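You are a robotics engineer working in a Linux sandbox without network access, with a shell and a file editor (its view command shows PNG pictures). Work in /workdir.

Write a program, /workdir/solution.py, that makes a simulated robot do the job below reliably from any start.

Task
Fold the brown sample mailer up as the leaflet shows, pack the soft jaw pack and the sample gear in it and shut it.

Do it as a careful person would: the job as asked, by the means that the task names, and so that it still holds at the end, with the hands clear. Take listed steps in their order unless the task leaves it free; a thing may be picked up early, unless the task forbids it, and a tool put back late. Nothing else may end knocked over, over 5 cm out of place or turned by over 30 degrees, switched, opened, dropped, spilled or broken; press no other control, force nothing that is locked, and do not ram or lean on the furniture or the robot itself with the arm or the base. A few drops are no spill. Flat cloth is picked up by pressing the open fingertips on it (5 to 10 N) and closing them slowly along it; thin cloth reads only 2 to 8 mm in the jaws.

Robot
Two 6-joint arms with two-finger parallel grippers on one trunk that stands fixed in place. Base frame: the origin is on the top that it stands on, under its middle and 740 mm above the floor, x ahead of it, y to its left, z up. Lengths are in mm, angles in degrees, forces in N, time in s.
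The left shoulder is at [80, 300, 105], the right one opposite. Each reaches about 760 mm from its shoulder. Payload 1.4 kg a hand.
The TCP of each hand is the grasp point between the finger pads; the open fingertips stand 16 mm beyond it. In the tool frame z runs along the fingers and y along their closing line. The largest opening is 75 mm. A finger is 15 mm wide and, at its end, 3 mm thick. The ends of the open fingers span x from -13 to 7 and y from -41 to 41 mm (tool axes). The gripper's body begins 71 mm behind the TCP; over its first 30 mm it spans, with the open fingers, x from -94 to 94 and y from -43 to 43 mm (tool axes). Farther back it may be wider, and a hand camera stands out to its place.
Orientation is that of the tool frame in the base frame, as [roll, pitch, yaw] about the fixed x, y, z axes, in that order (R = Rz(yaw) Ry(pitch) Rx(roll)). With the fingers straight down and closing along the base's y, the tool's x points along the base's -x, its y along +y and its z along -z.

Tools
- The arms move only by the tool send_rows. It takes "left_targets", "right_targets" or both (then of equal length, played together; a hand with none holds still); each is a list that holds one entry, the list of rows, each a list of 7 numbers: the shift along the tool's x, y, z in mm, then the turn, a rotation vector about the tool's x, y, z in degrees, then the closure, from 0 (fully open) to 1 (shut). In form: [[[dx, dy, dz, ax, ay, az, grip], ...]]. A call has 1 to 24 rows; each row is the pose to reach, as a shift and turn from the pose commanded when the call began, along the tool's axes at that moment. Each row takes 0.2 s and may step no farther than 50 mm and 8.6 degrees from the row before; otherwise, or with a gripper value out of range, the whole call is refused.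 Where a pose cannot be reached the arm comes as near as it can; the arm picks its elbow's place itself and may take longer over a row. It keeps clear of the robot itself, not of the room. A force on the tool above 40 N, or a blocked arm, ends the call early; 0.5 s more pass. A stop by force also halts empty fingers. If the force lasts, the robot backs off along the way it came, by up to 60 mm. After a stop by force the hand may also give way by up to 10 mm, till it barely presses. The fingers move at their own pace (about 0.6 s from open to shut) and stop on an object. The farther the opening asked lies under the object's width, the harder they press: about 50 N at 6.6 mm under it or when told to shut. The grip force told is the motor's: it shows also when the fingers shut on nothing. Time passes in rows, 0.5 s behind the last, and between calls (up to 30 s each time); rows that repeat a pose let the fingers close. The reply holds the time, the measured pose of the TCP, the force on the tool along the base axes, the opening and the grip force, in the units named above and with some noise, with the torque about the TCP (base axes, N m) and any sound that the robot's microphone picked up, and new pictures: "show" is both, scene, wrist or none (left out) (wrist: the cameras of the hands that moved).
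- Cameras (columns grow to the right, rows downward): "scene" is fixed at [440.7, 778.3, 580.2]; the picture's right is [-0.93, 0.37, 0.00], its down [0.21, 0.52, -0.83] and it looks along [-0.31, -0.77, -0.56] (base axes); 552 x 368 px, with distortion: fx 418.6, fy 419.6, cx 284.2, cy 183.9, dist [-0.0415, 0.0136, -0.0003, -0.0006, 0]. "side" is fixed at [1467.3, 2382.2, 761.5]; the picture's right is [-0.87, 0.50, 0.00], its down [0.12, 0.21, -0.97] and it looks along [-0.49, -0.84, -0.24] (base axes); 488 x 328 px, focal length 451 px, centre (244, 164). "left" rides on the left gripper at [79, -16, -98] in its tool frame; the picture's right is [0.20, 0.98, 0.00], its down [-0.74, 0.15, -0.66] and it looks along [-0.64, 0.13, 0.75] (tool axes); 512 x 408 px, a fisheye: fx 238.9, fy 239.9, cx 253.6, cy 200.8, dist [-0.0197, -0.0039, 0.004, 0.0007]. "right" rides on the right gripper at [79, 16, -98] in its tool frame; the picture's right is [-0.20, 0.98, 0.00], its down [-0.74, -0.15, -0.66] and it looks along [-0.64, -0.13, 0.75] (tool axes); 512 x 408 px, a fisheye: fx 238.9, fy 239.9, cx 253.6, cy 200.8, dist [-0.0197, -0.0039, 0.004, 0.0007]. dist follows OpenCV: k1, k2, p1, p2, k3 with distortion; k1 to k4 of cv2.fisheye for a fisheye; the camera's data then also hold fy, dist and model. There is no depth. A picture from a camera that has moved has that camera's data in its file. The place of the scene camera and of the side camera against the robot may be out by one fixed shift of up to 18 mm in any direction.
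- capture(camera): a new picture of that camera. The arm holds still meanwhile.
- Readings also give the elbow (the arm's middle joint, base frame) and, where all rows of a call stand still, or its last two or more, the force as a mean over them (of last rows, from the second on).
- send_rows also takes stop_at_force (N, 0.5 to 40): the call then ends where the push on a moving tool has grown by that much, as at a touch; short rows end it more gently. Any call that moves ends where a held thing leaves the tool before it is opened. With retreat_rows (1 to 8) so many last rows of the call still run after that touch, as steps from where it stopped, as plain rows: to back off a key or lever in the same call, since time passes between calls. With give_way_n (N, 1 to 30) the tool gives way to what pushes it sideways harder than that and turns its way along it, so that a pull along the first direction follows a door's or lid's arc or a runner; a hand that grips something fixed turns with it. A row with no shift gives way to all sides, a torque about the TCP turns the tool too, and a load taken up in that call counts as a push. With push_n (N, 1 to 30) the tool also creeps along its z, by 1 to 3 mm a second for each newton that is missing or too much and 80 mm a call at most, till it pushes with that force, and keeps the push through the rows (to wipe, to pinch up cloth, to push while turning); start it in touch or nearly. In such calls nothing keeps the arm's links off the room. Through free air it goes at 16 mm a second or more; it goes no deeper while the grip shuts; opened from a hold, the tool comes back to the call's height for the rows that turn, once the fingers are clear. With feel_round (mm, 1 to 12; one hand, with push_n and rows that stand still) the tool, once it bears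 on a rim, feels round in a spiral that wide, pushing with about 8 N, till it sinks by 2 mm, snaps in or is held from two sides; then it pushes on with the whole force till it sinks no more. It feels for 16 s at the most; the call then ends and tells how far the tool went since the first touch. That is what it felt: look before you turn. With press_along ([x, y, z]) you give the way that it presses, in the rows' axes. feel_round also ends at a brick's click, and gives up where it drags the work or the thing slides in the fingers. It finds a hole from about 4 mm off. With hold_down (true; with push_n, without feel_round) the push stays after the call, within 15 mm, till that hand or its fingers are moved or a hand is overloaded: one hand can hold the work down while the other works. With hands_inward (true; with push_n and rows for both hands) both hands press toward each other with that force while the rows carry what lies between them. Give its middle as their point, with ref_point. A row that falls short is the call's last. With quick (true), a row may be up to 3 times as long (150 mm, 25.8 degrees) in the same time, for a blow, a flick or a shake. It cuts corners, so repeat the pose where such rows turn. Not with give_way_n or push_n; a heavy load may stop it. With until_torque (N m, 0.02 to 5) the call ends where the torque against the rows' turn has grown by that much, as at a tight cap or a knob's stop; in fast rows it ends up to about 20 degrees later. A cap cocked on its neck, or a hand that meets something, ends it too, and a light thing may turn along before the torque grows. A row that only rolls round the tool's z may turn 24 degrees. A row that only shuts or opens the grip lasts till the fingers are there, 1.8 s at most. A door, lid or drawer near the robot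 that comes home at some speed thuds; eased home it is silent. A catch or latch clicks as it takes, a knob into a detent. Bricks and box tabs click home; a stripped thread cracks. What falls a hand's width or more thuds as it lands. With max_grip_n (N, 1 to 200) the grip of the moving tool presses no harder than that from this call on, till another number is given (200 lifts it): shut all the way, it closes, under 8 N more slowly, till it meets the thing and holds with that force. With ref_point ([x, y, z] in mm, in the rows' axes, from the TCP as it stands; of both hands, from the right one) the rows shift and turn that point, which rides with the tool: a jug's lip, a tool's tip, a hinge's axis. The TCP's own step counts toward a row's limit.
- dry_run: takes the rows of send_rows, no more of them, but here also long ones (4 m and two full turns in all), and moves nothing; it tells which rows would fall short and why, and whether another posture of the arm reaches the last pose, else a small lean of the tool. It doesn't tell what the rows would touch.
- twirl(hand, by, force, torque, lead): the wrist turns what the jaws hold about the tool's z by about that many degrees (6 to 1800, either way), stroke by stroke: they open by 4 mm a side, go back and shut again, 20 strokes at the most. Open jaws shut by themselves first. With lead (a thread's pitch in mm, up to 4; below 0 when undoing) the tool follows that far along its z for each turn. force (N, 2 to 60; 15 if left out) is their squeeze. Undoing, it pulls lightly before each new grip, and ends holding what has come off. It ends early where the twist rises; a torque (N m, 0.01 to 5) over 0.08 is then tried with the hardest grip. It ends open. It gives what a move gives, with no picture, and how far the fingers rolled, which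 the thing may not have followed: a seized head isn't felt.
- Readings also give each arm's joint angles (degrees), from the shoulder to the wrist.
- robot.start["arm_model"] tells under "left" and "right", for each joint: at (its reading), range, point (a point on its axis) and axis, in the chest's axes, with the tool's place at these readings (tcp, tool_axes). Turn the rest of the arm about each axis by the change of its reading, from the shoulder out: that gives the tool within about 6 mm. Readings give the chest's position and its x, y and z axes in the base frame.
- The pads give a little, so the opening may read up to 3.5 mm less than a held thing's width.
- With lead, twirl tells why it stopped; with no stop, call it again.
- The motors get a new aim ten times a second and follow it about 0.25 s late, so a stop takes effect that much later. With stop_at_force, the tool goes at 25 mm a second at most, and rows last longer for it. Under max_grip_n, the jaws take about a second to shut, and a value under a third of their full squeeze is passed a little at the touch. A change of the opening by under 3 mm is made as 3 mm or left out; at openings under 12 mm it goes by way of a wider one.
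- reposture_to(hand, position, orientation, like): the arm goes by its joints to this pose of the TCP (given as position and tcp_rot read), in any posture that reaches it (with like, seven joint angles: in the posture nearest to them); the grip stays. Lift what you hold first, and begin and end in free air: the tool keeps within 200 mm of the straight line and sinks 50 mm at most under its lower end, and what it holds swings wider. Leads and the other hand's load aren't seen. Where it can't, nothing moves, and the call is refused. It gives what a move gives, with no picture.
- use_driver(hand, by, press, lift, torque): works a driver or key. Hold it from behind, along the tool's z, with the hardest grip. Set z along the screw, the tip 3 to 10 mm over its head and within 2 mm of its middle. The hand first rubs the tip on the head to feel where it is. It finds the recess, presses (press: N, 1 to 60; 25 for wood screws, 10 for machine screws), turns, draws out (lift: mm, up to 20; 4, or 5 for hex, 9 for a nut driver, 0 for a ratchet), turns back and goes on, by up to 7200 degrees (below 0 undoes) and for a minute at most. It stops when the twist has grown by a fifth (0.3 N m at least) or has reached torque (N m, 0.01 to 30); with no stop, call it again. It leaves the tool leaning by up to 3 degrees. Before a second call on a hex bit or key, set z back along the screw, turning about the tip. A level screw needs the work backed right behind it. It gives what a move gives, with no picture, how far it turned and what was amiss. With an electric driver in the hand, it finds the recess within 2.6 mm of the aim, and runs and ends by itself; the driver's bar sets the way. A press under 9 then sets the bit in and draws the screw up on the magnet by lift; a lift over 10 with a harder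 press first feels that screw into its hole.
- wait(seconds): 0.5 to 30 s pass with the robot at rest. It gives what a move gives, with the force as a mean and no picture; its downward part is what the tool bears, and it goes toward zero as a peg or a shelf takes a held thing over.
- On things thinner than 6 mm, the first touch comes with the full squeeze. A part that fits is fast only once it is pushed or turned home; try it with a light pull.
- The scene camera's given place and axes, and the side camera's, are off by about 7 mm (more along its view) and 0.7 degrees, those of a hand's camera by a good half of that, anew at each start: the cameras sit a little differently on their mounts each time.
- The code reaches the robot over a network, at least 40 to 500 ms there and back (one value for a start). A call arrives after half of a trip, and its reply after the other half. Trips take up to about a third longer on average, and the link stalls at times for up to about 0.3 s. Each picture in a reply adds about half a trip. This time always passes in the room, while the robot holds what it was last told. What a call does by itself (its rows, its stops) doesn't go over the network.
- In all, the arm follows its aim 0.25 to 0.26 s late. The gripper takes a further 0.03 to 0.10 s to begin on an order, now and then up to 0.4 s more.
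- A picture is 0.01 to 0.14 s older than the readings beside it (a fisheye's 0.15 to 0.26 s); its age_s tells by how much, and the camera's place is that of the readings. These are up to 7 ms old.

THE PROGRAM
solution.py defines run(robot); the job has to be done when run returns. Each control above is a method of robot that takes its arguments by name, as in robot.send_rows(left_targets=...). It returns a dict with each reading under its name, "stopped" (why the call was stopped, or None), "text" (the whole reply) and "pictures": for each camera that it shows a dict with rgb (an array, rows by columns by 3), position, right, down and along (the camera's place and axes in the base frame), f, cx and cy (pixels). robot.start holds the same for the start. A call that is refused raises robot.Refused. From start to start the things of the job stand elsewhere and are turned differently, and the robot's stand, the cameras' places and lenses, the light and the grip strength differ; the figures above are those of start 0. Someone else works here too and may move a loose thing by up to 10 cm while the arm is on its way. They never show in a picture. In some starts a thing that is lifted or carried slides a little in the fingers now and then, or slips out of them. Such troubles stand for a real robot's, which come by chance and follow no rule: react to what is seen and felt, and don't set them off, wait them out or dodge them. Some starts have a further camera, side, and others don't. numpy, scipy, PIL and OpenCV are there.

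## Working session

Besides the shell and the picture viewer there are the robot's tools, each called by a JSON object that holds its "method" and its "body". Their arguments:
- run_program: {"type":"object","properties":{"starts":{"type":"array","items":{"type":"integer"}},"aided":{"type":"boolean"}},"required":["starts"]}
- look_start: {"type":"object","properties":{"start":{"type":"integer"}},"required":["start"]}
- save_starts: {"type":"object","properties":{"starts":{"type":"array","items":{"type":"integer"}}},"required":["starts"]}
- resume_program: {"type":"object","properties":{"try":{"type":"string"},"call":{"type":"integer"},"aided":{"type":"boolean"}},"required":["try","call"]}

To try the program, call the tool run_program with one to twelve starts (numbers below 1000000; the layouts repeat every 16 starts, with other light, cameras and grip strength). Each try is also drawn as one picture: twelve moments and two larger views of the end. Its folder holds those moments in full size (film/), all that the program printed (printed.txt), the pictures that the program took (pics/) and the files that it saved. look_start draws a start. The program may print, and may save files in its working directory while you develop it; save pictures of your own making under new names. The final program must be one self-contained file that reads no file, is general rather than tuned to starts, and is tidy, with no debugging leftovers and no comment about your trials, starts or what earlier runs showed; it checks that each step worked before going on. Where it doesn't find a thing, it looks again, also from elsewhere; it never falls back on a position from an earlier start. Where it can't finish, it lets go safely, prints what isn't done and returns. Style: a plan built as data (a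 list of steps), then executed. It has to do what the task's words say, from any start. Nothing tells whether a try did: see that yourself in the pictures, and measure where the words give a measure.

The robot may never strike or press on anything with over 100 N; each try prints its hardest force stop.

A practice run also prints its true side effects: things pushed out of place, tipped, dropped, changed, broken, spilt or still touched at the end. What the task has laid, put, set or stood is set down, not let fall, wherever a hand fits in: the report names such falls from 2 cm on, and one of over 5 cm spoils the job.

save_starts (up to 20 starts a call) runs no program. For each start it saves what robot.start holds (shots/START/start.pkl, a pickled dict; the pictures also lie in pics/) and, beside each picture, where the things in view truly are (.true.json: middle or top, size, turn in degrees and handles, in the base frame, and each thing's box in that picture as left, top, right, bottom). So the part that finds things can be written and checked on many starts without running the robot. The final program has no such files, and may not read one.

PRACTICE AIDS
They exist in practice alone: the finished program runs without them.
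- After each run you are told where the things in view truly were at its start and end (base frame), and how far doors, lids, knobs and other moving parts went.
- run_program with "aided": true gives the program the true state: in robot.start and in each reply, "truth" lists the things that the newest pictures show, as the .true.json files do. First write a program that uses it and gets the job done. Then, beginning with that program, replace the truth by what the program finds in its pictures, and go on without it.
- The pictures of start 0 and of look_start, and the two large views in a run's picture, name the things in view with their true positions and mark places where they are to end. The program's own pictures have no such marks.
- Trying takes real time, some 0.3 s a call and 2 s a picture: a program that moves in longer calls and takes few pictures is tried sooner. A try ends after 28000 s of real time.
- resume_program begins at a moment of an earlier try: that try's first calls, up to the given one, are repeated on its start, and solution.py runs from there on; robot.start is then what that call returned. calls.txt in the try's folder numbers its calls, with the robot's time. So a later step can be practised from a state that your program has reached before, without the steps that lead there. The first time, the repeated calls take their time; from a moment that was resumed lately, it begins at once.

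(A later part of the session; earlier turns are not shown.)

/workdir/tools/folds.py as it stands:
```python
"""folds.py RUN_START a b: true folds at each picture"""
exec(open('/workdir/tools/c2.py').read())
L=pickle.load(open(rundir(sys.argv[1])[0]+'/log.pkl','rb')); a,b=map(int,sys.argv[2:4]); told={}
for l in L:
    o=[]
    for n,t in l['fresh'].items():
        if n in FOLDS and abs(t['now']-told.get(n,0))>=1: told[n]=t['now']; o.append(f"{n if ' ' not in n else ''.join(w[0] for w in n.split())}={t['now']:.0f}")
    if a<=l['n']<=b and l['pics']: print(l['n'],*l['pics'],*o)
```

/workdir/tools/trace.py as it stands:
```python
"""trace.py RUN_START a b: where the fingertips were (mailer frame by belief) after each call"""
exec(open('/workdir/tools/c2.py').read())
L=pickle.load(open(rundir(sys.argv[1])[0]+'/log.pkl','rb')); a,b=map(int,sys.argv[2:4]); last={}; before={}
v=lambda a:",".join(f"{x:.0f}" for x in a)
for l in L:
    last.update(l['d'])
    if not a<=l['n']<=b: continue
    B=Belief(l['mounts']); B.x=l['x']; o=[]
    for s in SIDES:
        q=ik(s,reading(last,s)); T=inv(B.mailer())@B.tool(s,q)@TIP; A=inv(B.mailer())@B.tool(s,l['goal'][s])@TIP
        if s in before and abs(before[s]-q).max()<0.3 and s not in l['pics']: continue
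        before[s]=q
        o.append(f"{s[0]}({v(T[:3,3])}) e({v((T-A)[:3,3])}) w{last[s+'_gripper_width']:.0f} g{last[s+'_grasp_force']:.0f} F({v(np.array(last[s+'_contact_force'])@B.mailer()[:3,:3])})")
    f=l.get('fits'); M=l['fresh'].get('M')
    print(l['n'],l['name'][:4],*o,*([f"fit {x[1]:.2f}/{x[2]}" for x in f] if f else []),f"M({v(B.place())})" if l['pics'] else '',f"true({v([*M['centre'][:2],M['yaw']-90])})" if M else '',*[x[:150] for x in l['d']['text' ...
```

```bash
cd /workdir && cat v2/rig.py v2/touch.py v2/belief.py v2/dbg.py
```

```text
# ---------------------------------------------------------------- Moving and looking

STIFFNESS = np.array([80, 80, 80, 10, 10, 10.0])
FRICTION = np.array([0.2, 0.4, 0.4, 0.3, 0.3, 0.35])
LONGEST_LEAD = 92
GOOD_FIT = 0.5

# In the mailer's frame: the pose of the point between the fingertips, the opening, and the force and the torque (N m) to press with.
Aim = namedtuple("Aim", "T width load", defaults=[np.zeros((2, 3))])


def pressing(aim, force, at=None):
    """The aim with a further force, which acts at a point or else between the fingertips."""
    lever = np.zeros(3) if at is None else np.asarray(at) - aim.T[:3, 3]
    return aim._replace(load=aim.load + [force, np.cross(lever, force) / 1000])


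def shifted(aim, by):
    return aim._replace(T=pose(p=by) @ aim.T)


def raised(aim, by):
    return shifted(aim, (0, 0, by))


def backed(aim, by):
    """The aim drawn back along the fingers."""
    return Aim(aim.T @ pose(p=(0, 0, -by)), aim.width)


def mirrored(aim, g):
    """The aim for the mailer's left side (g = 1), or its mirror image for the right side (g = -1)."""
    S = np.diag([1, g, 1, 1.0])
    return Aim(S @ aim.T @ S, aim.width, aim.load * [(1, g, 1), (g, 1, g)])


class Rig:
    """Moves the fingertips to true places in the mailer's frame, and keeps the belief up to date."""

    def __init__(self, robot):
        self.robot, self.last, self.clicks, self.attempt = robot, dict(robot.start), 0, 0
        self.things, self.held, self.inside = {}, {}, {}
        self.belief = Belief({s: inv(self.reading(s)) @ Cam(robot.start["pictures"][s]).T for s in SIDES})
        self.width = {s: self.opening(s) for s in SIDES}
        self.sent, self.goal, self.load, self.drag = {}, {}, {}, {}
        self.settle()

    def call(self, name, **args):
        try:
            reply = getattr(self.robot, name)(**args)
        except self.robot.Refused as refusal:
            raise Trouble(f"{name} was refused: {refusal}")
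        self.last.update(reply)
        self.clicks += sum(line.count("click") for line in reply["text"].split("\n") if line.startswith("heard"))
        return reply

    def reading(self, s):
        return pose(Rotation.from_euler("xyz", self.last[s + "_tcp_rot"], degrees=True).as_matrix(), self.last[s + "_position"])

    def joints(self, s):
        return ik(s, self.reading(s))

    def opening(self, s):
        return self.last[s + "_gripper_width"]

    def tips(self, s):
        """Where the point between the fingertips is now, in the mailer's frame."""
        return inv(self.belief.mailer()) @ self.belief.tool(s, self.joints(s)) @ TIP

    def aim(self, s):
        """The aim that the hand was last sent to."""
        M = self.belief.mailer()
        return Aim(inv(M) @ self.belief.tool(s, self.goal[s]) @ TIP, self.width[s], self.load[s] @ M[:3, :3])

    def on_table(self, T, width):
        """The aim for a pose that is given in the robot's frame."""
        return Aim(inv(self.belief.mailer()) @ T, width)

    def settle(self):
        """Makes the poses that the arms are in their commanded poses."""
        for s in SIDES:
            self.sent[s], self.goal[s], self.load[s], self.drag[s] = self.reading(s), self.joints(s), np.zeros((2, 3)), np.zeros(6)
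            self.call("reposture_to", hand=s, position=list(self.last[s + "_position"]), orientation=list(self.last[s + "_tcp_rot"]))

    def tool(self, T):
        return self.belief.mailer() @ T @ inv(TIP)

    def solve(self, s, T):
        q = self.belief.joints(s, self.tool(T))
        if not ((LO < q) & (q < HI)).all():
            raise Trouble(f"the {s} hand cannot reach {self.tool(T)[:3, 3].round()}")
        return q

    def ease(self, s, aims, card=False):
        """How easily a hand reaches these aims; with card, the standing card counts too."""
        room = Room(s, [], self.belief.mailer(), self.belief.angles() if card else {})
        return room.ease(np.array([ik(s, self.tool(aim.T)) for aim in aims]), aims[0].width)

    def travel(self, s, aim, **options):
        """Goes to an aim through free air."""
        M, other = self.belief.mailer(), OTHER[s]
        balls = [part[0] for part in arm_balls(other, [ik(other, self.tool(self.tips(other)))], self.opening(other))]
        balls += [(x, y, 0, thing.size[0] / 2 + 4) for thing, (x, y, _) in self.things.items()]
        self.solve(s, aim.T)
        q, widths = Room(s, balls, M, self.belief.angles()).route(ik(s, self.tool(self.aim(s).T)), ik(s, self.tool(aim.T)), (self.width[s], aim.width))
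        way = [Aim(inv(M) @ T @ TIP, aim.width + 6 * np.trunc((width - aim.width) / 6)) for T, width in zip(fk(s, q), widths)]
        self.move({s: way[:0:-2][::-1] + [aim]}, 48, 12, **options)

    def move(self, paths, mm=25, deg=6, **options):
        """Plays a list of aims for each hand, in step with each other, at so many mm and degrees a row."""
        rows, here = {s: [] for s in paths}, {s: self.aim(s) for s in paths}
        try:
            for k in range(max(map(len, paths.values()))):
                there = {s: path[min(k, len(path) - 1)] for s, path in paths.items()}
                count = int(np.ceil(max(max(*apart(here[s].T, there[s].T) / (mm, deg), norm(here[s].load - there[s].load) / 5, 0.5) for s in paths)))
                for s, (a, b) in ((s, (here[s], there[s])) for s in paths):
                    for t in np.arange(1, count + 1) / count:
                        load = (a.load + (b.load - a.load) * t) @ self.belief.mailer()[:3, :3].T
                        rows[s].append((self.command(s, self.solve(s, between(a.T, b.T, t)), load), b.width))
                here = there
            self.send(rows, **options)
        except Trouble:
            self.settle()
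            raise

    def command(self, s, q, load):
        """The pose to command so that the soft joints come to q while the fingertips press with that load."""
        self.drag[s] = np.clip(self.drag[s] + (q - self.goal[s]) / 0.5, -1, 1)
        self.goal[s], self.load[s] = q, load
        J = jacobian(s, q)
        lead = J.T @ np.r_[load[0] / 1000, load[1]] / STIFFNESS
        lead /= max(1, norm(J[:3] @ lead) / LONGEST_LEAD)
        return fk(s, np.clip(q + np.degrees(lead) + FRICTION * self.drag[s], LO + 0.5, HI - 0.5))

    def send(self, rows, **options):
        """Sends poses with openings, cut into steps and calls that the robot takes."""
        steps, before = {s: [] for s in rows}, dict(self.sent)
        for row in zip(*rows.values()):
            count = 1 + int(max(max(apart(before[s], T) / (48, 8.4)) for s, (T, _) in zip(rows, row)))
            for s, (T, width) in zip(rows, row):
                steps[s] += [(between(before[s], T, t), width) for t in np.arange(1, count + 1) / count]
                before[s] = T
        total = len(steps[next(iter(steps))])
        for k in range(0, total, 24):
            targets = {}
            for s, part in steps.items():
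                targets[s + "_targets"] = [[[*difference(self.sent[s], T).tolist(), float(np.clip(1 - width / 75, 0, 1))] for T, width in part[k:k + 24]]]
                self.sent[s], self.width[s] = part[k:k + 24][-1]
            reply = self.call("send_rows", **targets, **options)
            let_slip = re.match(r"stopped in row (\d+).*left the tool", reply["stopped"] or "")
            if let_slip and not self.held:
                rest = {s: steps.get(s, [(self.sent[s], self.width[s])] * total)[min(k + int(let_slip[1]), total) - 1:] for s in SIDES}
                self.sent = {s: self.reading(s) for s in SIDES}
                return self.send(rest)
            if reply["stopped"] or "out of reach" in reply["text"]:
                raise Trouble(reply["stopped"] or "a pose was out of reach")

    def shut(self, s):
        """Shuts the fingers where they are, and waits until they press."""
        self.send({s: [(self.sent[s], 0)]})
        for _ in range(4):
            if self.last[s + "_grasp_force"] < 8:
                self.wait(0.5)

    def wait(self, seconds):
        self.call("wait", seconds=seconds)

    def picture(self, s):
        """A picture from a hand's camera, with the joints' readings and the camera's true pose."""
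        view = View(self.call("capture", camera=s)["pictures"][s])
        view.side, view.joints = s, self.joints(s)
        view.T = self.belief.mailer() @ self.belief.eye(s, view.joints)
        for g in (1, -1):
            view.hide((FINGER_CORNERS + (0, self.opening(s) / 2, 0)) * (1, g, 1), self.belief.mount(s))
        return view

    def look(self, s):
        return self.study(self.picture(s))

    def study(self, view):
        """Takes in what a picture shows of the mailer, with the folds that are yet to be sought; False if it doesn't fit."""
        fit = self.belief.fit(view)
        if fit["score"] < 0.8:
            other = self.belief.moved_to(seek_card([view], self.belief.angles(), self.belief.place(), 18, 6))
            if other.fit(view)["score"] > max(fit["score"] + 0.12, GOOD_FIT):
                self.note(f"shifted {other.place() - self.belief.place()} {fit['score']:.2f}")  #D
                self.belief, fit = other, other.fit(view)
        if fit["score"] < GOOD_FIT:
            return False
        belief = self.belief
        (eye, angles), sought = fit["state"], belief.unsure()
        for name, doubt in sought.items():
            angle = None if PANELS[name][0] in belief.unsure() else scan_fold(view, eye, angles, name, doubt)
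            if angle is not None:
                angles[name] = angle
                belief.expect(name, angle, 2)
        belief.accept(fit if sought == belief.unsure() else belief.fit(view))
        return True

    def seek(self, views, mm, deg):
        """Finds the mailer anew, within so many mm and degrees of where it was."""
        before = self.belief
        self.belief = before.moved_to(seek_card(views, before.angles(), before.place(), mm, deg))
        if any([self.study(view) for view in views]):
            return True
        self.belief = before
        return False
# ---------------------------------------------------------------- Bearing on flaps

CREASE = 1.05e-3 * np.pi / 180
FINGERS = np.array([(x, g * np.interp(h, [0, 16, 36, 56], [2.5, 6, 12, 21]), -h) for h in range(0, 52, 2) for g in (1, 0, -1)
                    for x in np.linspace(-5.5 - np.interp(h, [0, 16, 36, 56], [0, 13, 31, 58]), 5.5, 8)])


def touch(angles, name, point, turn, rest=None, gap=0.0):
    """The aim at which the shut fingers bear on a flap's outer face near a point of it; given its angle at rest, they press to hold it there."""
    _, hinge, way, outline = PANELS[name]
    F = folded(angles)[name]
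    T = hand(moved(F, (*point, 0)), *turn)
    P = moved(inv(F) @ T, FINGERS)
    P = P[depth_inside(outline, P[:, :2]) > -0.5]
    deepest = P[P[:, 2].argmax()]
    aim = shifted(Aim(T, 0), -F[:3, 2] * (deepest[2] + gap))
    if rest is None:
        return aim
    bend, lever = angles[name] - rest, (deepest - hinge) @ way / 1000
    torque = CREASE * norm(outline[0] - outline[-1]) * min(bend, 0.42 * bend + 7)
    return pressing(aim, F[:3, 2] * torque * lever / (lever ** 2 + 0.006 ** 2), moved(F, (*deepest[:2], 0)))
# ---------------------------------------------------------------- What is known of the arms and the mailer

FOLDS = NAMES[1:]


def slopes(f, x, h=0.01):
    y = f(x)
    return np.array([(f(x + h * e) - y) / h for e in np.eye(len(x))]).T


class Belief:
    """A Kalman filter over each arm's hidden errors, the mailer's place and the angles of its folds."""

    JOINTS = {"left": slice(0, 6), "right": slice(18, 24)}
    STAND = {"left": slice(6, 12), "right": slice(24, 30)}
    MOUNT = {"left": slice(12, 18), "right": slice(30, 36)}
    PLACE, ANGLES = slice(36, 39), slice(39, None)

    def __init__(self, mounts):
        arm = [1, 0.5, 0.7, 2.5, 1.5, 1.7, 3, 3, 2, 0.2, 0.4, 0.5, 4, 4, 6, 0.4, 0.4, 0.4]
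        self.P = np.diag(np.r_[arm, arm, 10, 10, 3, np.full(len(FOLDS), 0.2)] ** 2)
        self.x = np.zeros(len(self.P))
        for s in SIDES:
            self.x[self.STAND[s]] = (0, 0, -1.5, 0, -0.7, 0)
        self.mounts = mounts

    def mailer(self, x=None):
        return place_at(*(self.x if x is None else x)[self.PLACE])

    def place(self):
        return self.x[self.PLACE].copy()

    def angles(self):
        return dict(zip(FOLDS, self.x[self.ANGLES]))

    def unsure(self):
        """The folds that have yet to be sought in a picture, with their doubts."""
        return {name: doubt for name, doubt in zip(FOLDS, np.sqrt(self.P.diagonal()[self.ANGLES])) if doubt > 5}

    def tool(self, s, q, x=None):
        """Where the tool truly is when the joints read q."""
        x = self.x if x is None else x
        return nudge(np.eye(4), x[self.STAND[s]]) @ fk(s, q + x[self.JOINTS[s]])

    def joints(self, s, T):
        """What the joints read when the tool truly is at T."""
        return ik(s, inv(nudge(np.eye(4), self.x[self.STAND[s]])) @ T) - self.x[self.JOINTS[s]]

    def mount(self, s, x=None):
        return nudge(self.mounts[s], (self.x if x is None else x)[self.MOUNT[s]])

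    def eye(self, s, q, x=None):
        """The hand's camera in the mailer's frame."""
        return inv(self.mailer(x)) @ self.tool(s, q, x) @ self.mount(s, x)

    def measure(self, f, value, doubt):
        H = slopes(f, self.x)
        K = self.P @ H.T @ inv(H @ self.P @ H.T + np.diag(np.full(len(H), doubt) ** 2))
        self.x = self.x + K @ (value - f(self.x))
        self.P = self.P - K @ H @ self.P

    def see_fingertips(self, view, width):
        """Takes in where a picture shows the open fingertips."""
        tips, pixels = [(6, k * (width / 2 + 1.2), 15.5) for k in (1, -1)], find_fingertips(view, self.mount(view.side), width)
        if pixels is not None:
            self.measure(lambda x: view.project(tips, self.mount(view.side, x)).ravel(), pixels.ravel(), 0.4)

    def shake(self, mm, deg):
        """The mailer may have slid."""
        self.P[self.PLACE, self.PLACE] += np.diag([mm, mm, deg]) ** 2

    def loosen(self, names, deg):
        """These folds may have changed."""
        for name in names:
            i = self.ANGLES.start + FOLDS.index(name)
            self.P[i, i] = max(self.P[i, i], deg ** 2)

    def assume(self, i, value, doubt):
        self.x[i], self.P[i], self.P[:, i] = value, 0, 0
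        self.P[i, i] = doubt ** 2

    def put(self, place, mm, deg):
        for k, doubt in enumerate((mm, mm, deg)):
            self.assume(self.PLACE.start + k, place[k], doubt)

    def moved_to(self, place):
        """A copy of the belief that has the mailer roughly at another place."""
        other = copy.deepcopy(self)
        other.put(place, 12, 4)
        return other

    def expect(self, name, angle, doubt):
        self.assume(self.ANGLES.start + FOLDS.index(name), angle, doubt)

    def fit(self, view):
        """Fits a picture of the mailer; accept() takes the result in."""
        s, q = view.side, view.joints
        T, angles = self.eye(s, q), self.x[self.ANGLES]
        H = slopes(lambda x: np.r_[difference(T, self.eye(s, q, x)), x[self.ANGLES]], self.x)
        S = H @ self.P @ H.T + np.diag(np.r_[[0.6] * 3, [0.25] * 3, [0.3] * len(FOLDS)] ** 2)
        spread = 1.5 * np.sqrt(np.trace(S[:3, :3])) + 4 * np.sqrt(np.trace(S[3:6, 3:6]))
        reaches = [r for r in (20, 12) if r < 2.5 * spread] + [7, 4, 2.5]

        def state(d):
            return nudge(T, d), dict(zip(FOLDS, angles + d[6:]))

        panels = set(range(len(NAMES))).difference(*map(borne_by, self.unsure()))
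        fit = fit_card(view, state, list(panels), S, reaches)
        K = self.P @ H.T @ inv(S)
        return dict(fit, state=state(fit["x"]), mean=self.x + K @ fit["x"], spread=self.P - K @ (S - fit["cov"]) @ K.T)

    def accept(self, fit):
        self.x, self.P = fit["mean"], fit["spread"]
import pickle, glob, time, os, sys
np.set_printoptions(precision=1, suppress=True, linewidth=200)
LOG, MARKS, TRUE, SWAP = [], {}, {}, {"left": "right", "right": "left"}
VERBOSE = os.path.exists("/workdir/verbose")


def my_name(n):
    n = n.replace("brown sample mailer", "").strip()
    if not n: return "M"
    w = [SWAP.get(x, x) for x in n.split() if x != "wall"]
    if "wing" in w: w = [x for x in w if x != "lid"]
    if "tuck" in w: w = ["tuck"]
    return " ".join(w)


def short(n):
    return n if " " not in n else "".join(w[0] for w in n.split())


Plain = Rig


class Rig(Plain):
    n, tag, t0 = 0, "", time.time()

    def __init__(self, robot):
        self.fresh, self.notes = {}, []
        if os.path.exists("/workdir/resume.txt"):
            run, name = open("/workdir/resume.txt").read().split()
            state, belief, last = pickle.load(open(glob.glob(f"/workdir/runs/{run}*/marks.pkl")[0], "rb"))[name]
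            self.__dict__.update(state); self.robot, self.last = robot, last
            self.things, self.inside = ({globals()[k]: v for k, v in d.items()} for d in (self.things, self.inside))
            self.belief = Belief.__new__(Belief); self.belief.__dict__.update(belief)
        else:
            Plain.__init__(self, robot)

    def call(self, name, **args):
        self.n += 1
        reply = Plain.call(self, name, **args)
        t = reply.get("truth") or []
        if isinstance(t, dict): t = t.get("things", t)
        if reply.get("pictures"):
            self.fresh = {my_name(x["name"]): x for x in t}; TRUE.update(self.fresh)
        for l in reply["text"].split("\n"):
            if any(w in l for w in ("stopped", "heard", "out of reach")): self.note(f"{self.n}!{l[:70]}")
        d = {k: v for k, v in reply.items() if k not in ("arm_model", "pictures", "truth")}
        LOG.append(dict(n=self.n, tag=self.tag, name=name, d=d, x=self.belief.x.copy(), P=self.belief.P.copy() if reply.get("pictures") else None, mounts=self.belief.mounts,
                        pics={s: {k: v for k, v in p.items() if k != "rgb"} for s, p in (reply.get("pictures") or {}).items()}, fresh=self.fresh if reply.get("pictures") else {},
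                        goal=dict(self.goal), width=dict(self.width), load=dict(self.load), clock=time.time()))
        return reply

    def note(self, text):
        self.notes.append(text)

    def study(self, view):
        ok = Plain.study(self, view)
        f = self.belief.fit(view); LOG[-1].setdefault("fits", []).append((view.side, f["score"], int(f["seen"].sum()), self.belief.x.copy()))
        if not ok or f["score"] < 0.6: self.note(f"{self.n}{view.side[0]}:{f['score']:.2f}/{f['seen'].sum()}")
        return ok

    def spy(self, s, tag=""):
        """a picture only for the log (does not count as a look)"""
        self.picture(s); told = self.__dict__.setdefault("told", {}); o = []
        for n in FOLDS:
            if n in self.fresh and abs(self.fresh[n]["now"] - told.get(n, 0)) >= 2:
                told[n] = self.fresh[n]["now"]; o.append(f"{short(n)}={told[n]:.0f}")
        T = self.tips(s)[:3, 3]; v = lambda a: ",".join(f"{x:.0f}" for x in a)
        self.note(f"\n   {self.n} {tag} {s[0]}({v(T)}) e({v(T - self.aim(s).T[:3, 3])}) w{self.opening(s)} " + " ".join(o))

    def status(self):
        o, A, U = [], self.belief.angles(), self.belief.unsure(); told = self.__dict__.setdefault("told", {})
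        if "M" in TRUE:
            e = self.belief.place() - (*TRUE["M"]["centre"][:2], TRUE["M"]["yaw"] - 90); e[2] = (e[2] + 90) % 180 - 90
            if abs(e).max() > 8 or abs(e[2]) > 2.5 or TRUE["M"]["tilt"]: o.append(f"Merr{e} tilt{TRUE['M']['tilt']}")
        for n in FOLDS:
            v = TRUE[n]["now"] if n in TRUE else A[n]
            wrong = abs(v - A[n]) > 4 or n in U
            if abs(v - told.get(n, 0)) >= 3 or wrong != told.get(n + "?", False):
                told[n], told[n + "?"] = v, wrong; o.append(f"{short(n)}={v:.0f}" + (f"[{A[n]:.0f}{'?' * (n in U)}]" if wrong else ""))
        o += self.notes; self.notes = []
        return " ".join(o)

    def mark(self, name):
        state = {k: v for k, v in self.__dict__.items() if k not in ("robot", "belief", "last")}
        for key in ("things", "inside"): state[key] = {"PACK" if t is PACK else "GEAR": v for t, v in state[key].items()}
        MARKS[str(name)] = copy.deepcopy((state, self.belief.__dict__, {k: v for k, v in self.last.items() if k != "pictures"}))

    def save(self):
        pickle.dump(LOG, open("log.pkl", "wb")); pickle.dump(MARKS, open("marks.pkl", "wb"))
        print(f"real {time.time() - Rig.t0:.0f}s cpu {time.process_time():.0f}s")
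```

```bash
cd /workdir && python3 tools/folds.py 63_1 226 272; python3 tools/trace.py 63_1 238 266; ls runs/063_start1/pics; cat tools/show2.py
```

```text
229 right lfe=81 front=60 lt=-1 lbe=79 li=12 ri=12 rt=-1 back=78 rfe=82 rw=-1
234 left front=82 rbe=80
238 left rt=8 ri=22 rfe=90 ro=90 front=91 rbe=90
240 left ri=100 rt=56 rbe=91
243 left ri=122 rbe=90 back=80
247 right rt=58 lid=-19 back=81
251 right ri=121
254 left ri=119 rt=60
257 left
260 left
263 left
269 right front=70 rt=31 ri=72 rfe=82
238 capt l(28,-105,71) e(2,-1,-1) w61 g0 F(1,-2,0) r(57,57,31) e(1,2,-5) w3 g36 F(1,-2,9) M(286,-4,180) true(284,-2,-180)
239 send l(18,-87,31) e(-0,8,5) w26 g7 F(0,-2,4)  
240 capt l(18,-87,31) e(-0,8,5) w26 g7 F(0,-2,4) M(286,-4,180) true(284,-2,-180)
241 send l(18,-95,31) e(-0,0,5) w8 g44 F(0,-1,4)  
242 send l(18,-96,29) e(4,-1,9) w8 g44 F(5,-1,19)  
243 capt l(18,-96,29) e(4,-1,9) w8 g44 F(5,-1,19) M(286,-4,180) true(284,-2,-180)
244 send l(17,-95,31) e(-1,-0,5) w8 g44 F(0,0,1)  
245 send r(55,91,91) e(-1,-1,2) w30 g0 F(2,-1,-1)  
246 send r(-37,98,106) e(-1,-3,1) w30 g0 F(1,-0,1)  
247 capt r(-37,98,106) e(-1,-3,1) w30 g0 F(1,-0,1) fit 0.82/336 M(286,-4,180) true(284,-2,-180)
248 send r(-33,101,42) e(-0,-0,-1) w30 g0 F(-2,-1,1)  
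249 send r(-32,101,40) e(1,-0,-3) w2 g30 F(-1,-0,0)  
250 send l(17,-93,31) e(-1,1,5) w8 g45 F(-1,-1,1) r(-27,102,39) e(-0,1,0) w2 g31 F(-3,1,7)  
251 capt r(-27,102,39) e(-0,1,0) w2 g31 F(-3,1,7) M(285,-3,180) true(281,-4,-182)
252 send l(17,-94,31) e(-1,1,5) w8 g46 F(1,-0,2)  
253 send l(17,-94,21) e(3,1,2) w9 g10 F(2,-1,12)  
254 capt l(17,-94,21) e(3,1,2) w9 g10 F(2,-1,12) M(285,-3,180) true(281,-4,-182)
255 send l(18,-94,23) e(0,1,-3) w8 g58 F(-0,1,-4)  
256 send l(21,-95,19) e(7,-0,2) w9 g10 F(3,-0,12) r(-25,100,38) e(1,-1,-0) w2 g30 F(-1,-0,7)  
257 capt l(21,-95,19) e(7,-0,2) w9 g10 F(3,-0,12) M(285,-3,180) true(278,-2,-181)
258 send l(22,-95,22) e(4,-0,-4) w8 g58 F(0,0,-4)  
259 send l(21,-97,15) e(7,-2,-0) w9 g10 F(2,-0,11) r(-25,99,38) e(1,-2,-0) w2 g30 F(-0,-0,7)  
260 capt l(21,-97,15) e(7,-2,-0) w9 g10 F(2,-0,11) M(285,-3,180) true(277,-1,-181)
261 send l(22,-97,21) e(4,-2,-5) w8 g58 F(-1,1,-3) r(-25,98,38) e(2,-3,-0) w2 g31 F(-1,-1,6)  
262 send l(22,-98,12) e(8,-3,-2) w9 g10 F(3,-1,11) r(-24,98,38) e(2,-3,-0) w2 g30 F(-0,-1,7)  
263 capt l(22,-98,12) e(8,-3,-2) w9 g10 F(3,-1,11) M(285,-3,180) true(276,1,-180)
264 send l(50,-94,70) e(-1,1,3) w60 g0 F(-0,-1,-1)  
265 send r(20,109,85) e(-0,-1,2) w30 g0 F(-1,-0,-0)  
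266 send l(-14,-303,120) e(-1,0,-0) w75 g0 F(0,0,1)  
274_right.json
274_right.png
279_left.json
279_left.png
283_left.json
283_left.png
285_left.json
285_left.png
288_left.json
288_left.png
293_right.json
293_right.png
297_right.json
297_right.png
300_left.json
300_left.png
303_left.json
303_left.png
306_left.json
306_left.png
309_left.json
309_left.png
316_right.json
316_right.png
"""show2.py cols scale [ov] RUN_START n n ... RUN_START n ...: hand pictures -> pics/m.png"""
exec(open('/workdir/tools/c2.py').read())
cols,sc=int(sys.argv[1]),float(sys.argv[2]); A=sys.argv[3:]; ims=[]; crop=[30,0,480,408]
for a in A:
    if a.startswith('crop='): crop=list(map(int,a[5:].split(',')))
    elif '_' in a: S={f['n']:f for f in shots(rundir(a)[0])}; r=a
    elif a.isdigit():
        v,B=S[int(a)]['make'](after=True); im=overlay(v,B if 'ov' in A else None,sc)
        ims.append(label(im[int(crop[1]*sc):int(crop[3]*sc),int(crop[0]*sc):int(crop[2]*sc)].copy(),f'{r} {a} {v.side}'))
montage(ims,cols)
```

View /workdir/runs/063_start1/film.png

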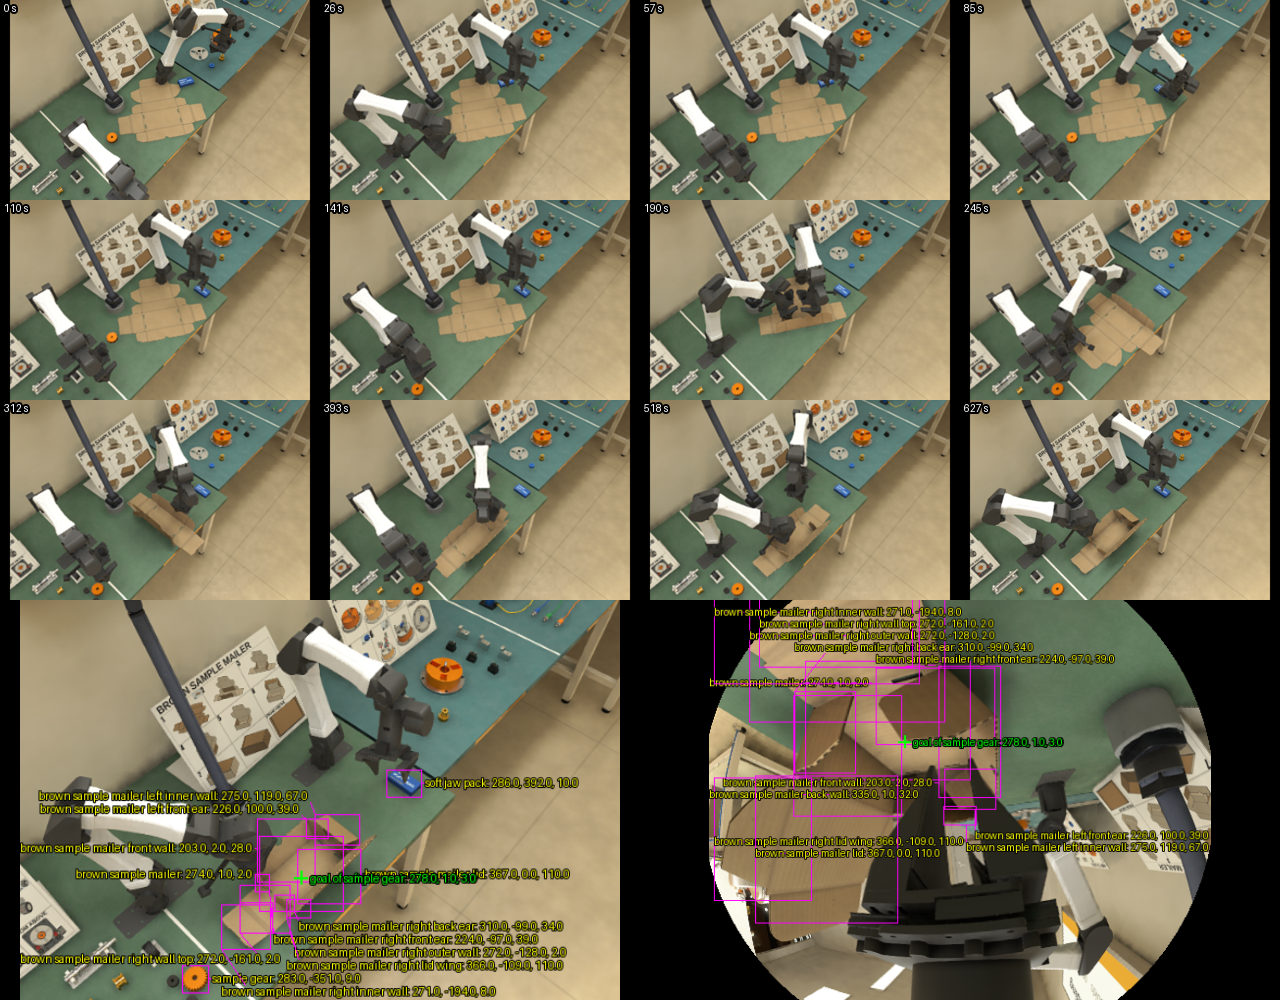

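```bash
cd /workdir && python3 tools/show2.py 3 1.1 63_1 238 240 243 247 251 254; cat v2/model.py
```

```text
# ---------------------------------------------------------------- The mailer

CARD = 3.0


def build_panels():
    """name: (parent, a point of the crease, the way out from it, outline on the flat blank)."""
    def whole(half):
        return half + [(x, -y) for x, y in reversed(half)]

    panels = {
        "base": (None, (0, 0), (1, 0), [(57, -98.3), (57, 98.3), (-57, 98.3), (-57, -98.3)]),
        "front": ("base", (57, 0), (1, 0), whole([(57, 95), (118, 95)])),
        "back": ("base", (-57, 0), (-1, 0), whole([(-57, 95), (-118.5, 95)])),
        "lid": ("back", (-118.5, 0), (-1, 0), whole([(-118.5, 87), (-228, 87)])),
        "tuck": ("lid", (-228, 0), (-1, 0), whole([(-228, 82.7), (-261.7, 82.5), (-271.5, 79.8), (-280.2, 70.9), (-283, 61)])),
    }
    ear = [(60.4, 95), (60.8, 145.8), (62, 147.7), (99.9, 147.7), (114.1, 122.7), (115.8, 95)]
    wing = [(-120.9, 87), (-123.6, 101), (-133.6, 115.1), (-150.9, 129.4), (-167.1, 139.2), (-203.1, 139.2), (-221.8, 87)]
    for side, s in SIGN.items():
        def put(name, parent, y, outline):
            panels[f"{side} {name}"] = (parent, (0, s * y), (0, s), [(a, s * b) for a, b in outline])

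        put("outer", "base", 98.3, [(57.6, 98.3), (58, 159.5), (-58, 159.5), (-57.6, 98.3)])
        put("top", f"{side} outer", 159.5, [(54, 159.5), (54, 166.3), (-54, 166.3), (-54, 159.5)])
        put("inner", f"{side} top", 166.3, [(54, 166.3), (51.1, 225.7), (-51.1, 225.7), (-54, 166.3)])
        put("front ear", "front", 95, ear)
        put("back ear", "back", 95, [(-a, b) for a, b in ear])
        put("wing", "lid", 87, wing)
    return {k: (p, np.array([*h, CARD / 2]), np.array([*u, 0.0]), np.array(o, float)) for k, (p, h, u, o) in panels.items()}


PANELS = build_panels()
NAMES = list(PANELS)


def borne_by(name):
    """The numbers of a panel and of all that hang on it."""
    return [NAMES.index(name)] + [i for n in NAMES if PANELS[n][0] == name for i in borne_by(n)]


def folded(angles):
    """For each panel, what takes its points on the flat blank to their place in the mailer's frame."""
    out = {}
    for name, (parent, hinge, way, _) in PANELS.items():
        if parent is None:
            out[name] = np.eye(4)
        elif not angles.get(name):
            out[name] = out[parent]
        else:
            R = rot(np.cross(way, Z), angles[name])
            out[name] = out[parent] @ pose(R, hinge - R @ hinge)
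    return out


def depth_inside(outline, xy):
    """How far points lie inside a convex outline (below 0 outside)."""
    d = np.roll(outline, -1, 0) - outline
    n = np.c_[-d[:, 1], d[:, 0]] / norm(d, axis=1)[:, None]
    n *= np.sign(((outline.mean(0) - outline) * n).sum(1))[:, None]
    return (xy @ n.T - (outline * n).sum(1)).min(-1)


def build_edges(step=4.0):
    """Points along the blank's edges and creases: their panel, the panel that the crease folds (0 for none), place, outward normal."""
    rows = []

    def add(panel, fold, a, b, inner):
        length = norm(b - a)
        n = np.array([b[1] - a[1], a[0] - b[0]]) / length
        n *= np.sign((a - inner) @ n)
        for t in np.arange(2.5, length - 2, step * (2 if fold else 1)):
            rows.append((panel, fold, *(a + (b - a) * t / length), *n))

    for i, (parent, _, _, outline) in list(enumerate(PANELS.values()))[1:]:
        for a, b in zip(outline, outline[1:]):
            add(i, 0, a, b, outline.mean(0))
        add(i, i, outline[-1], outline[0], outline.mean(0))
        add(NAMES.index(parent), i, outline[0], outline[-1], PANELS[parent][3].mean(0))
    for corner in ((1, 1), (1, -1), (-1, 1), (-1, -1)):
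        slot = np.array([(18, 89.6), (18, 94.3), (42, 94.3), (42, 89.6), (18, 89.6)]) * corner
        for a, b in zip(slot, slot[1:]):
            add(0, 0, a, b, a + b - slot[:4].mean(0))
    rows = np.array(rows)
    panel, fold, xy, normal = rows[:, 0].astype(int), rows[:, 1].astype(int), rows[:, 2:4], rows[:, 4:]
    joined = np.any([depth_inside(p[3], xy + 0.8 * normal) > 0 for p in PANELS.values()], 0) & (panel > 0)
    notch = (xy[:, 0] > 110) & (abs(xy[:, 1]) < 12)
    tab = (abs(xy[:, 1]) > 225) & (abs(abs(xy[:, 0]) - 30) < 12)
    keep = (fold > 0) | ~(joined | notch | tab)
    return panel[keep], fold[keep], np.c_[xy, 0 * fold][keep], np.c_[normal, 0 * fold][keep]


EDGE_PANEL, EDGE_FOLD, EDGE_PLACE, EDGE_NORMAL = build_edges()
```

View /workdir/pics/m.png

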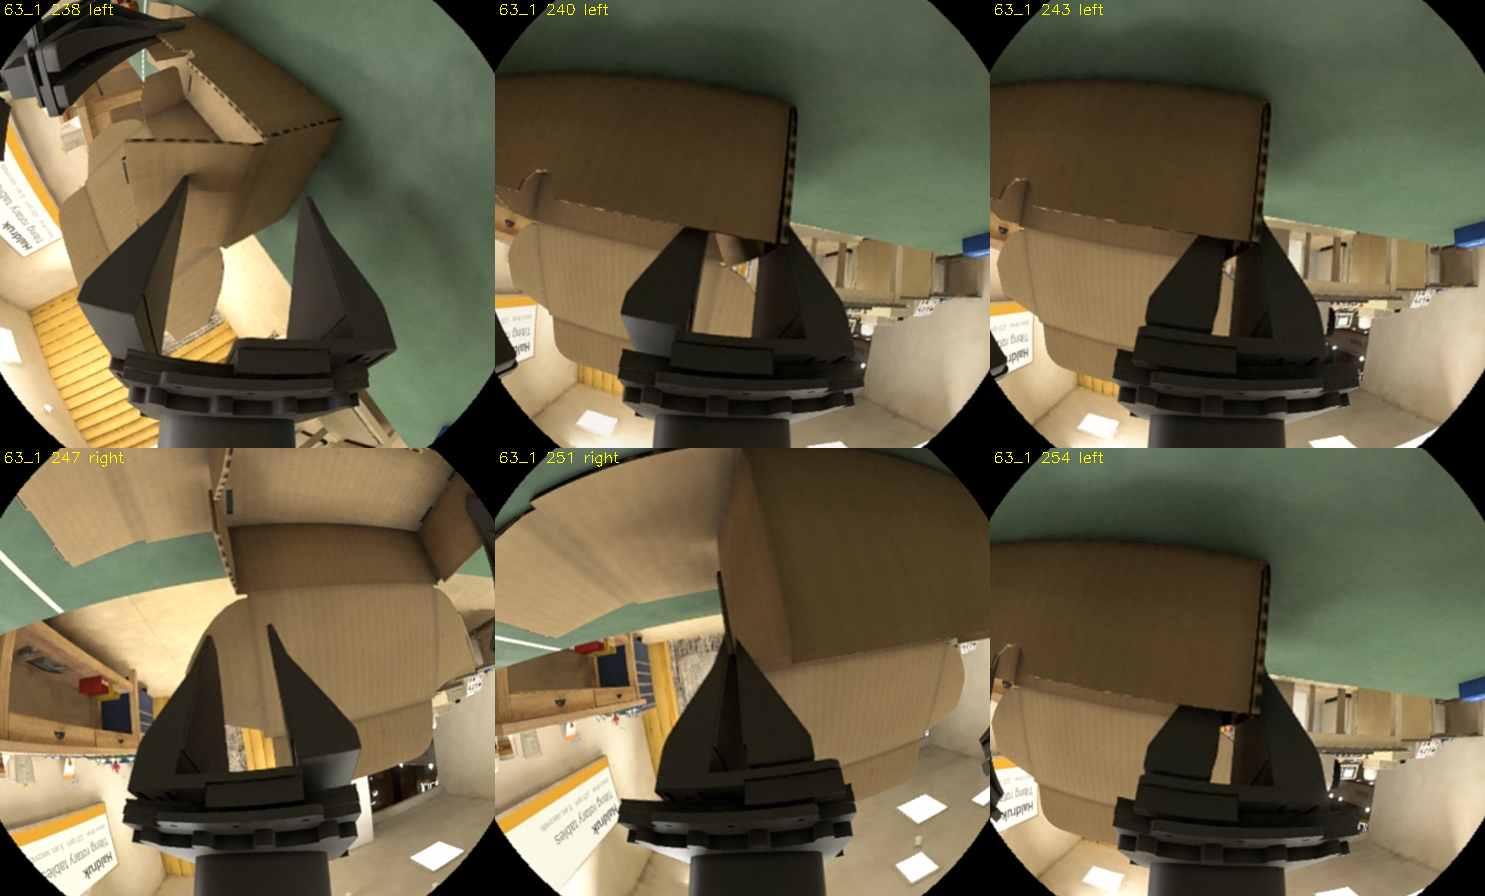

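```bash
cd /workdir; grep -l -E "roll9|click" runs/*/printed.txt | while read f; do echo "== $f"; grep -E "roll|pushed|click|11@|12@" $f | cut -c1-220 | head -14; done
```

```text
== runs/049_start4/printed.txt
201 ! heard: click, click
202 pushed: l(23,-95,25) e(2,0,-1) w9.8/4 F(-0,-1,8) M(281, 3, 181, 0) front=91 back=87 lfe=83 lbe=78 ro=90 rt=80 ri=100 rfe=90 rbe=90
204 pushed: l(23,-95,21) e(2,-0,-5) w9.8/4 F(-4,-2,16) 
206 pushed: l(25,-98,15) e(4,-3,-11) w9.8/4 F(-6,-2,20) 
mark rolled 210
== runs/050_start4/printed.txt
223 roll 3: r(22,165,66) e(-3,2,-1) w45.1/0 F(-2,3,0) M(277, 8, 181, 1) lo=44 lt=10 li=27 lfe=86 lbe=83
225 roll 4: r(29,129,72) e(0,0,-1) w57.9/0 F(-1,1,0) lo=71 lt=7 li=22 lfe=88 lbe=87
228 roll 5: r(28,104,71) e(1,0,-1) w60.9/0 F(-0,0,1) M(277, 8, 181, 0) lo=89 lt=6 li=20 lbe=90
230 roll 6: r(26,86,66) e(1,2,0) w60.9/0 F(1,2,1) lt=29 li=32 lfe=90
232 roll 7: r(22,74,48) e(-1,-3,1) w54.9/0 F(-0,-0,2) lt=76
234 roll 8: r(18,76,34) e(-3,-11,4) w34.8/1 F(1,2,3) lt=99 li=49
236 roll 9: r(17,84,32) e(-1,-11,6) w20.4/10 F(0,1,3) li=63
240 pushed: r(15,86,26) e(1,-9,6) w18.1/8 F(2,1,13) li=84
243 ! heard: click, click
244 pushed: r(16,91,23) e(2,-4,3) w9.3/10 F(2,-2,12) M(276, 7, 180, 0) back=89 lt=80 li=100
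mark rolled2 251
== runs/062_start1/printed.txt
   246 roll5 l(28,-105,71) e(1,-1,-1) w60.7 front=90 back=82 ro=90 rt=8 ri=22 rfe=90 rbe=90 
   248 roll9 l(18,-89,29) e(-0,6,3) w20.4 rt=76 ri=91 
   251 pushed l(17,-96,21) e(3,-1,1) w9.1 rt=71 ri=109 
   254 pushed l(19,-96,19) e(5,-1,1) w9.1  
   257 pushed l(18,-96,16) e(4,-1,0) w9.1  
   260 pushed l(19,-96,14) e(5,-1,0) w9.1  
   263 pushed l(20,-96,13) e(6,-1,-1) w9.1 
   279 roll5 l(28,-105,69) e(1,-1,-2) w58.5 back=78 ro=63 rt=38 ri=65 rfe=88 rbe=82 
   281 roll9 l(23,-75,49) e(5,20,23) w49.0 back=83 ro=91 rt=17 ri=97 rfe=107 rbe=116 
   284 pushed l(17,-80,44) e(3,15,24) w38.9 rt=13 ri=108 rfe=111 rbe=108 285!stopped in row 2 (left hand): the held thing left the tool; the comman 
   288 pushed l(18,-95,23) e(4,-0,5) w8.8 rt=60 ri=119 rfe=90 rbe=90 
   291 pushed l(19,-96,23) e(5,-1,7) w9.0  
   294 pushed l(18,-96,20) e(4,-1,6) w9.0  
   297 pushed l(19,-97,18) e(5,-2,4) w8.8 
== runs/063_start1/printed.txt
   238 roll5 l(28,-105,71) e(2,-1,-1) w61.0 front=91 ro=90 rt=8 ri=22 rfe=90 rbe=90 
   240 roll9 l(18,-87,31) e(-0,8,5) w25.9 rt=56 ri=100 
   243 pushed l(18,-96,29) e(4,-1,9) w8.1 ri=122 
   254 pushed l(17,-94,21) e(3,1,2) w8.8 rt=60 ri=119 
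   257 pushed l(21,-95,19) e(7,-0,2) w8.8  
   260 pushed l(21,-97,15) e(7,-2,-0) w9.0  
   263 pushed l(22,-98,12) e(8,-3,-2) w9.0 
Could not roll in the first side yet: the right hand has no hold of the front wall.
Not done: roll in the first side; roll in the second side; pack the soft jaw pack; pack the sample gear; fold in the first wing; fold in the second wing; bend the tuck flap; shut the lid.
```

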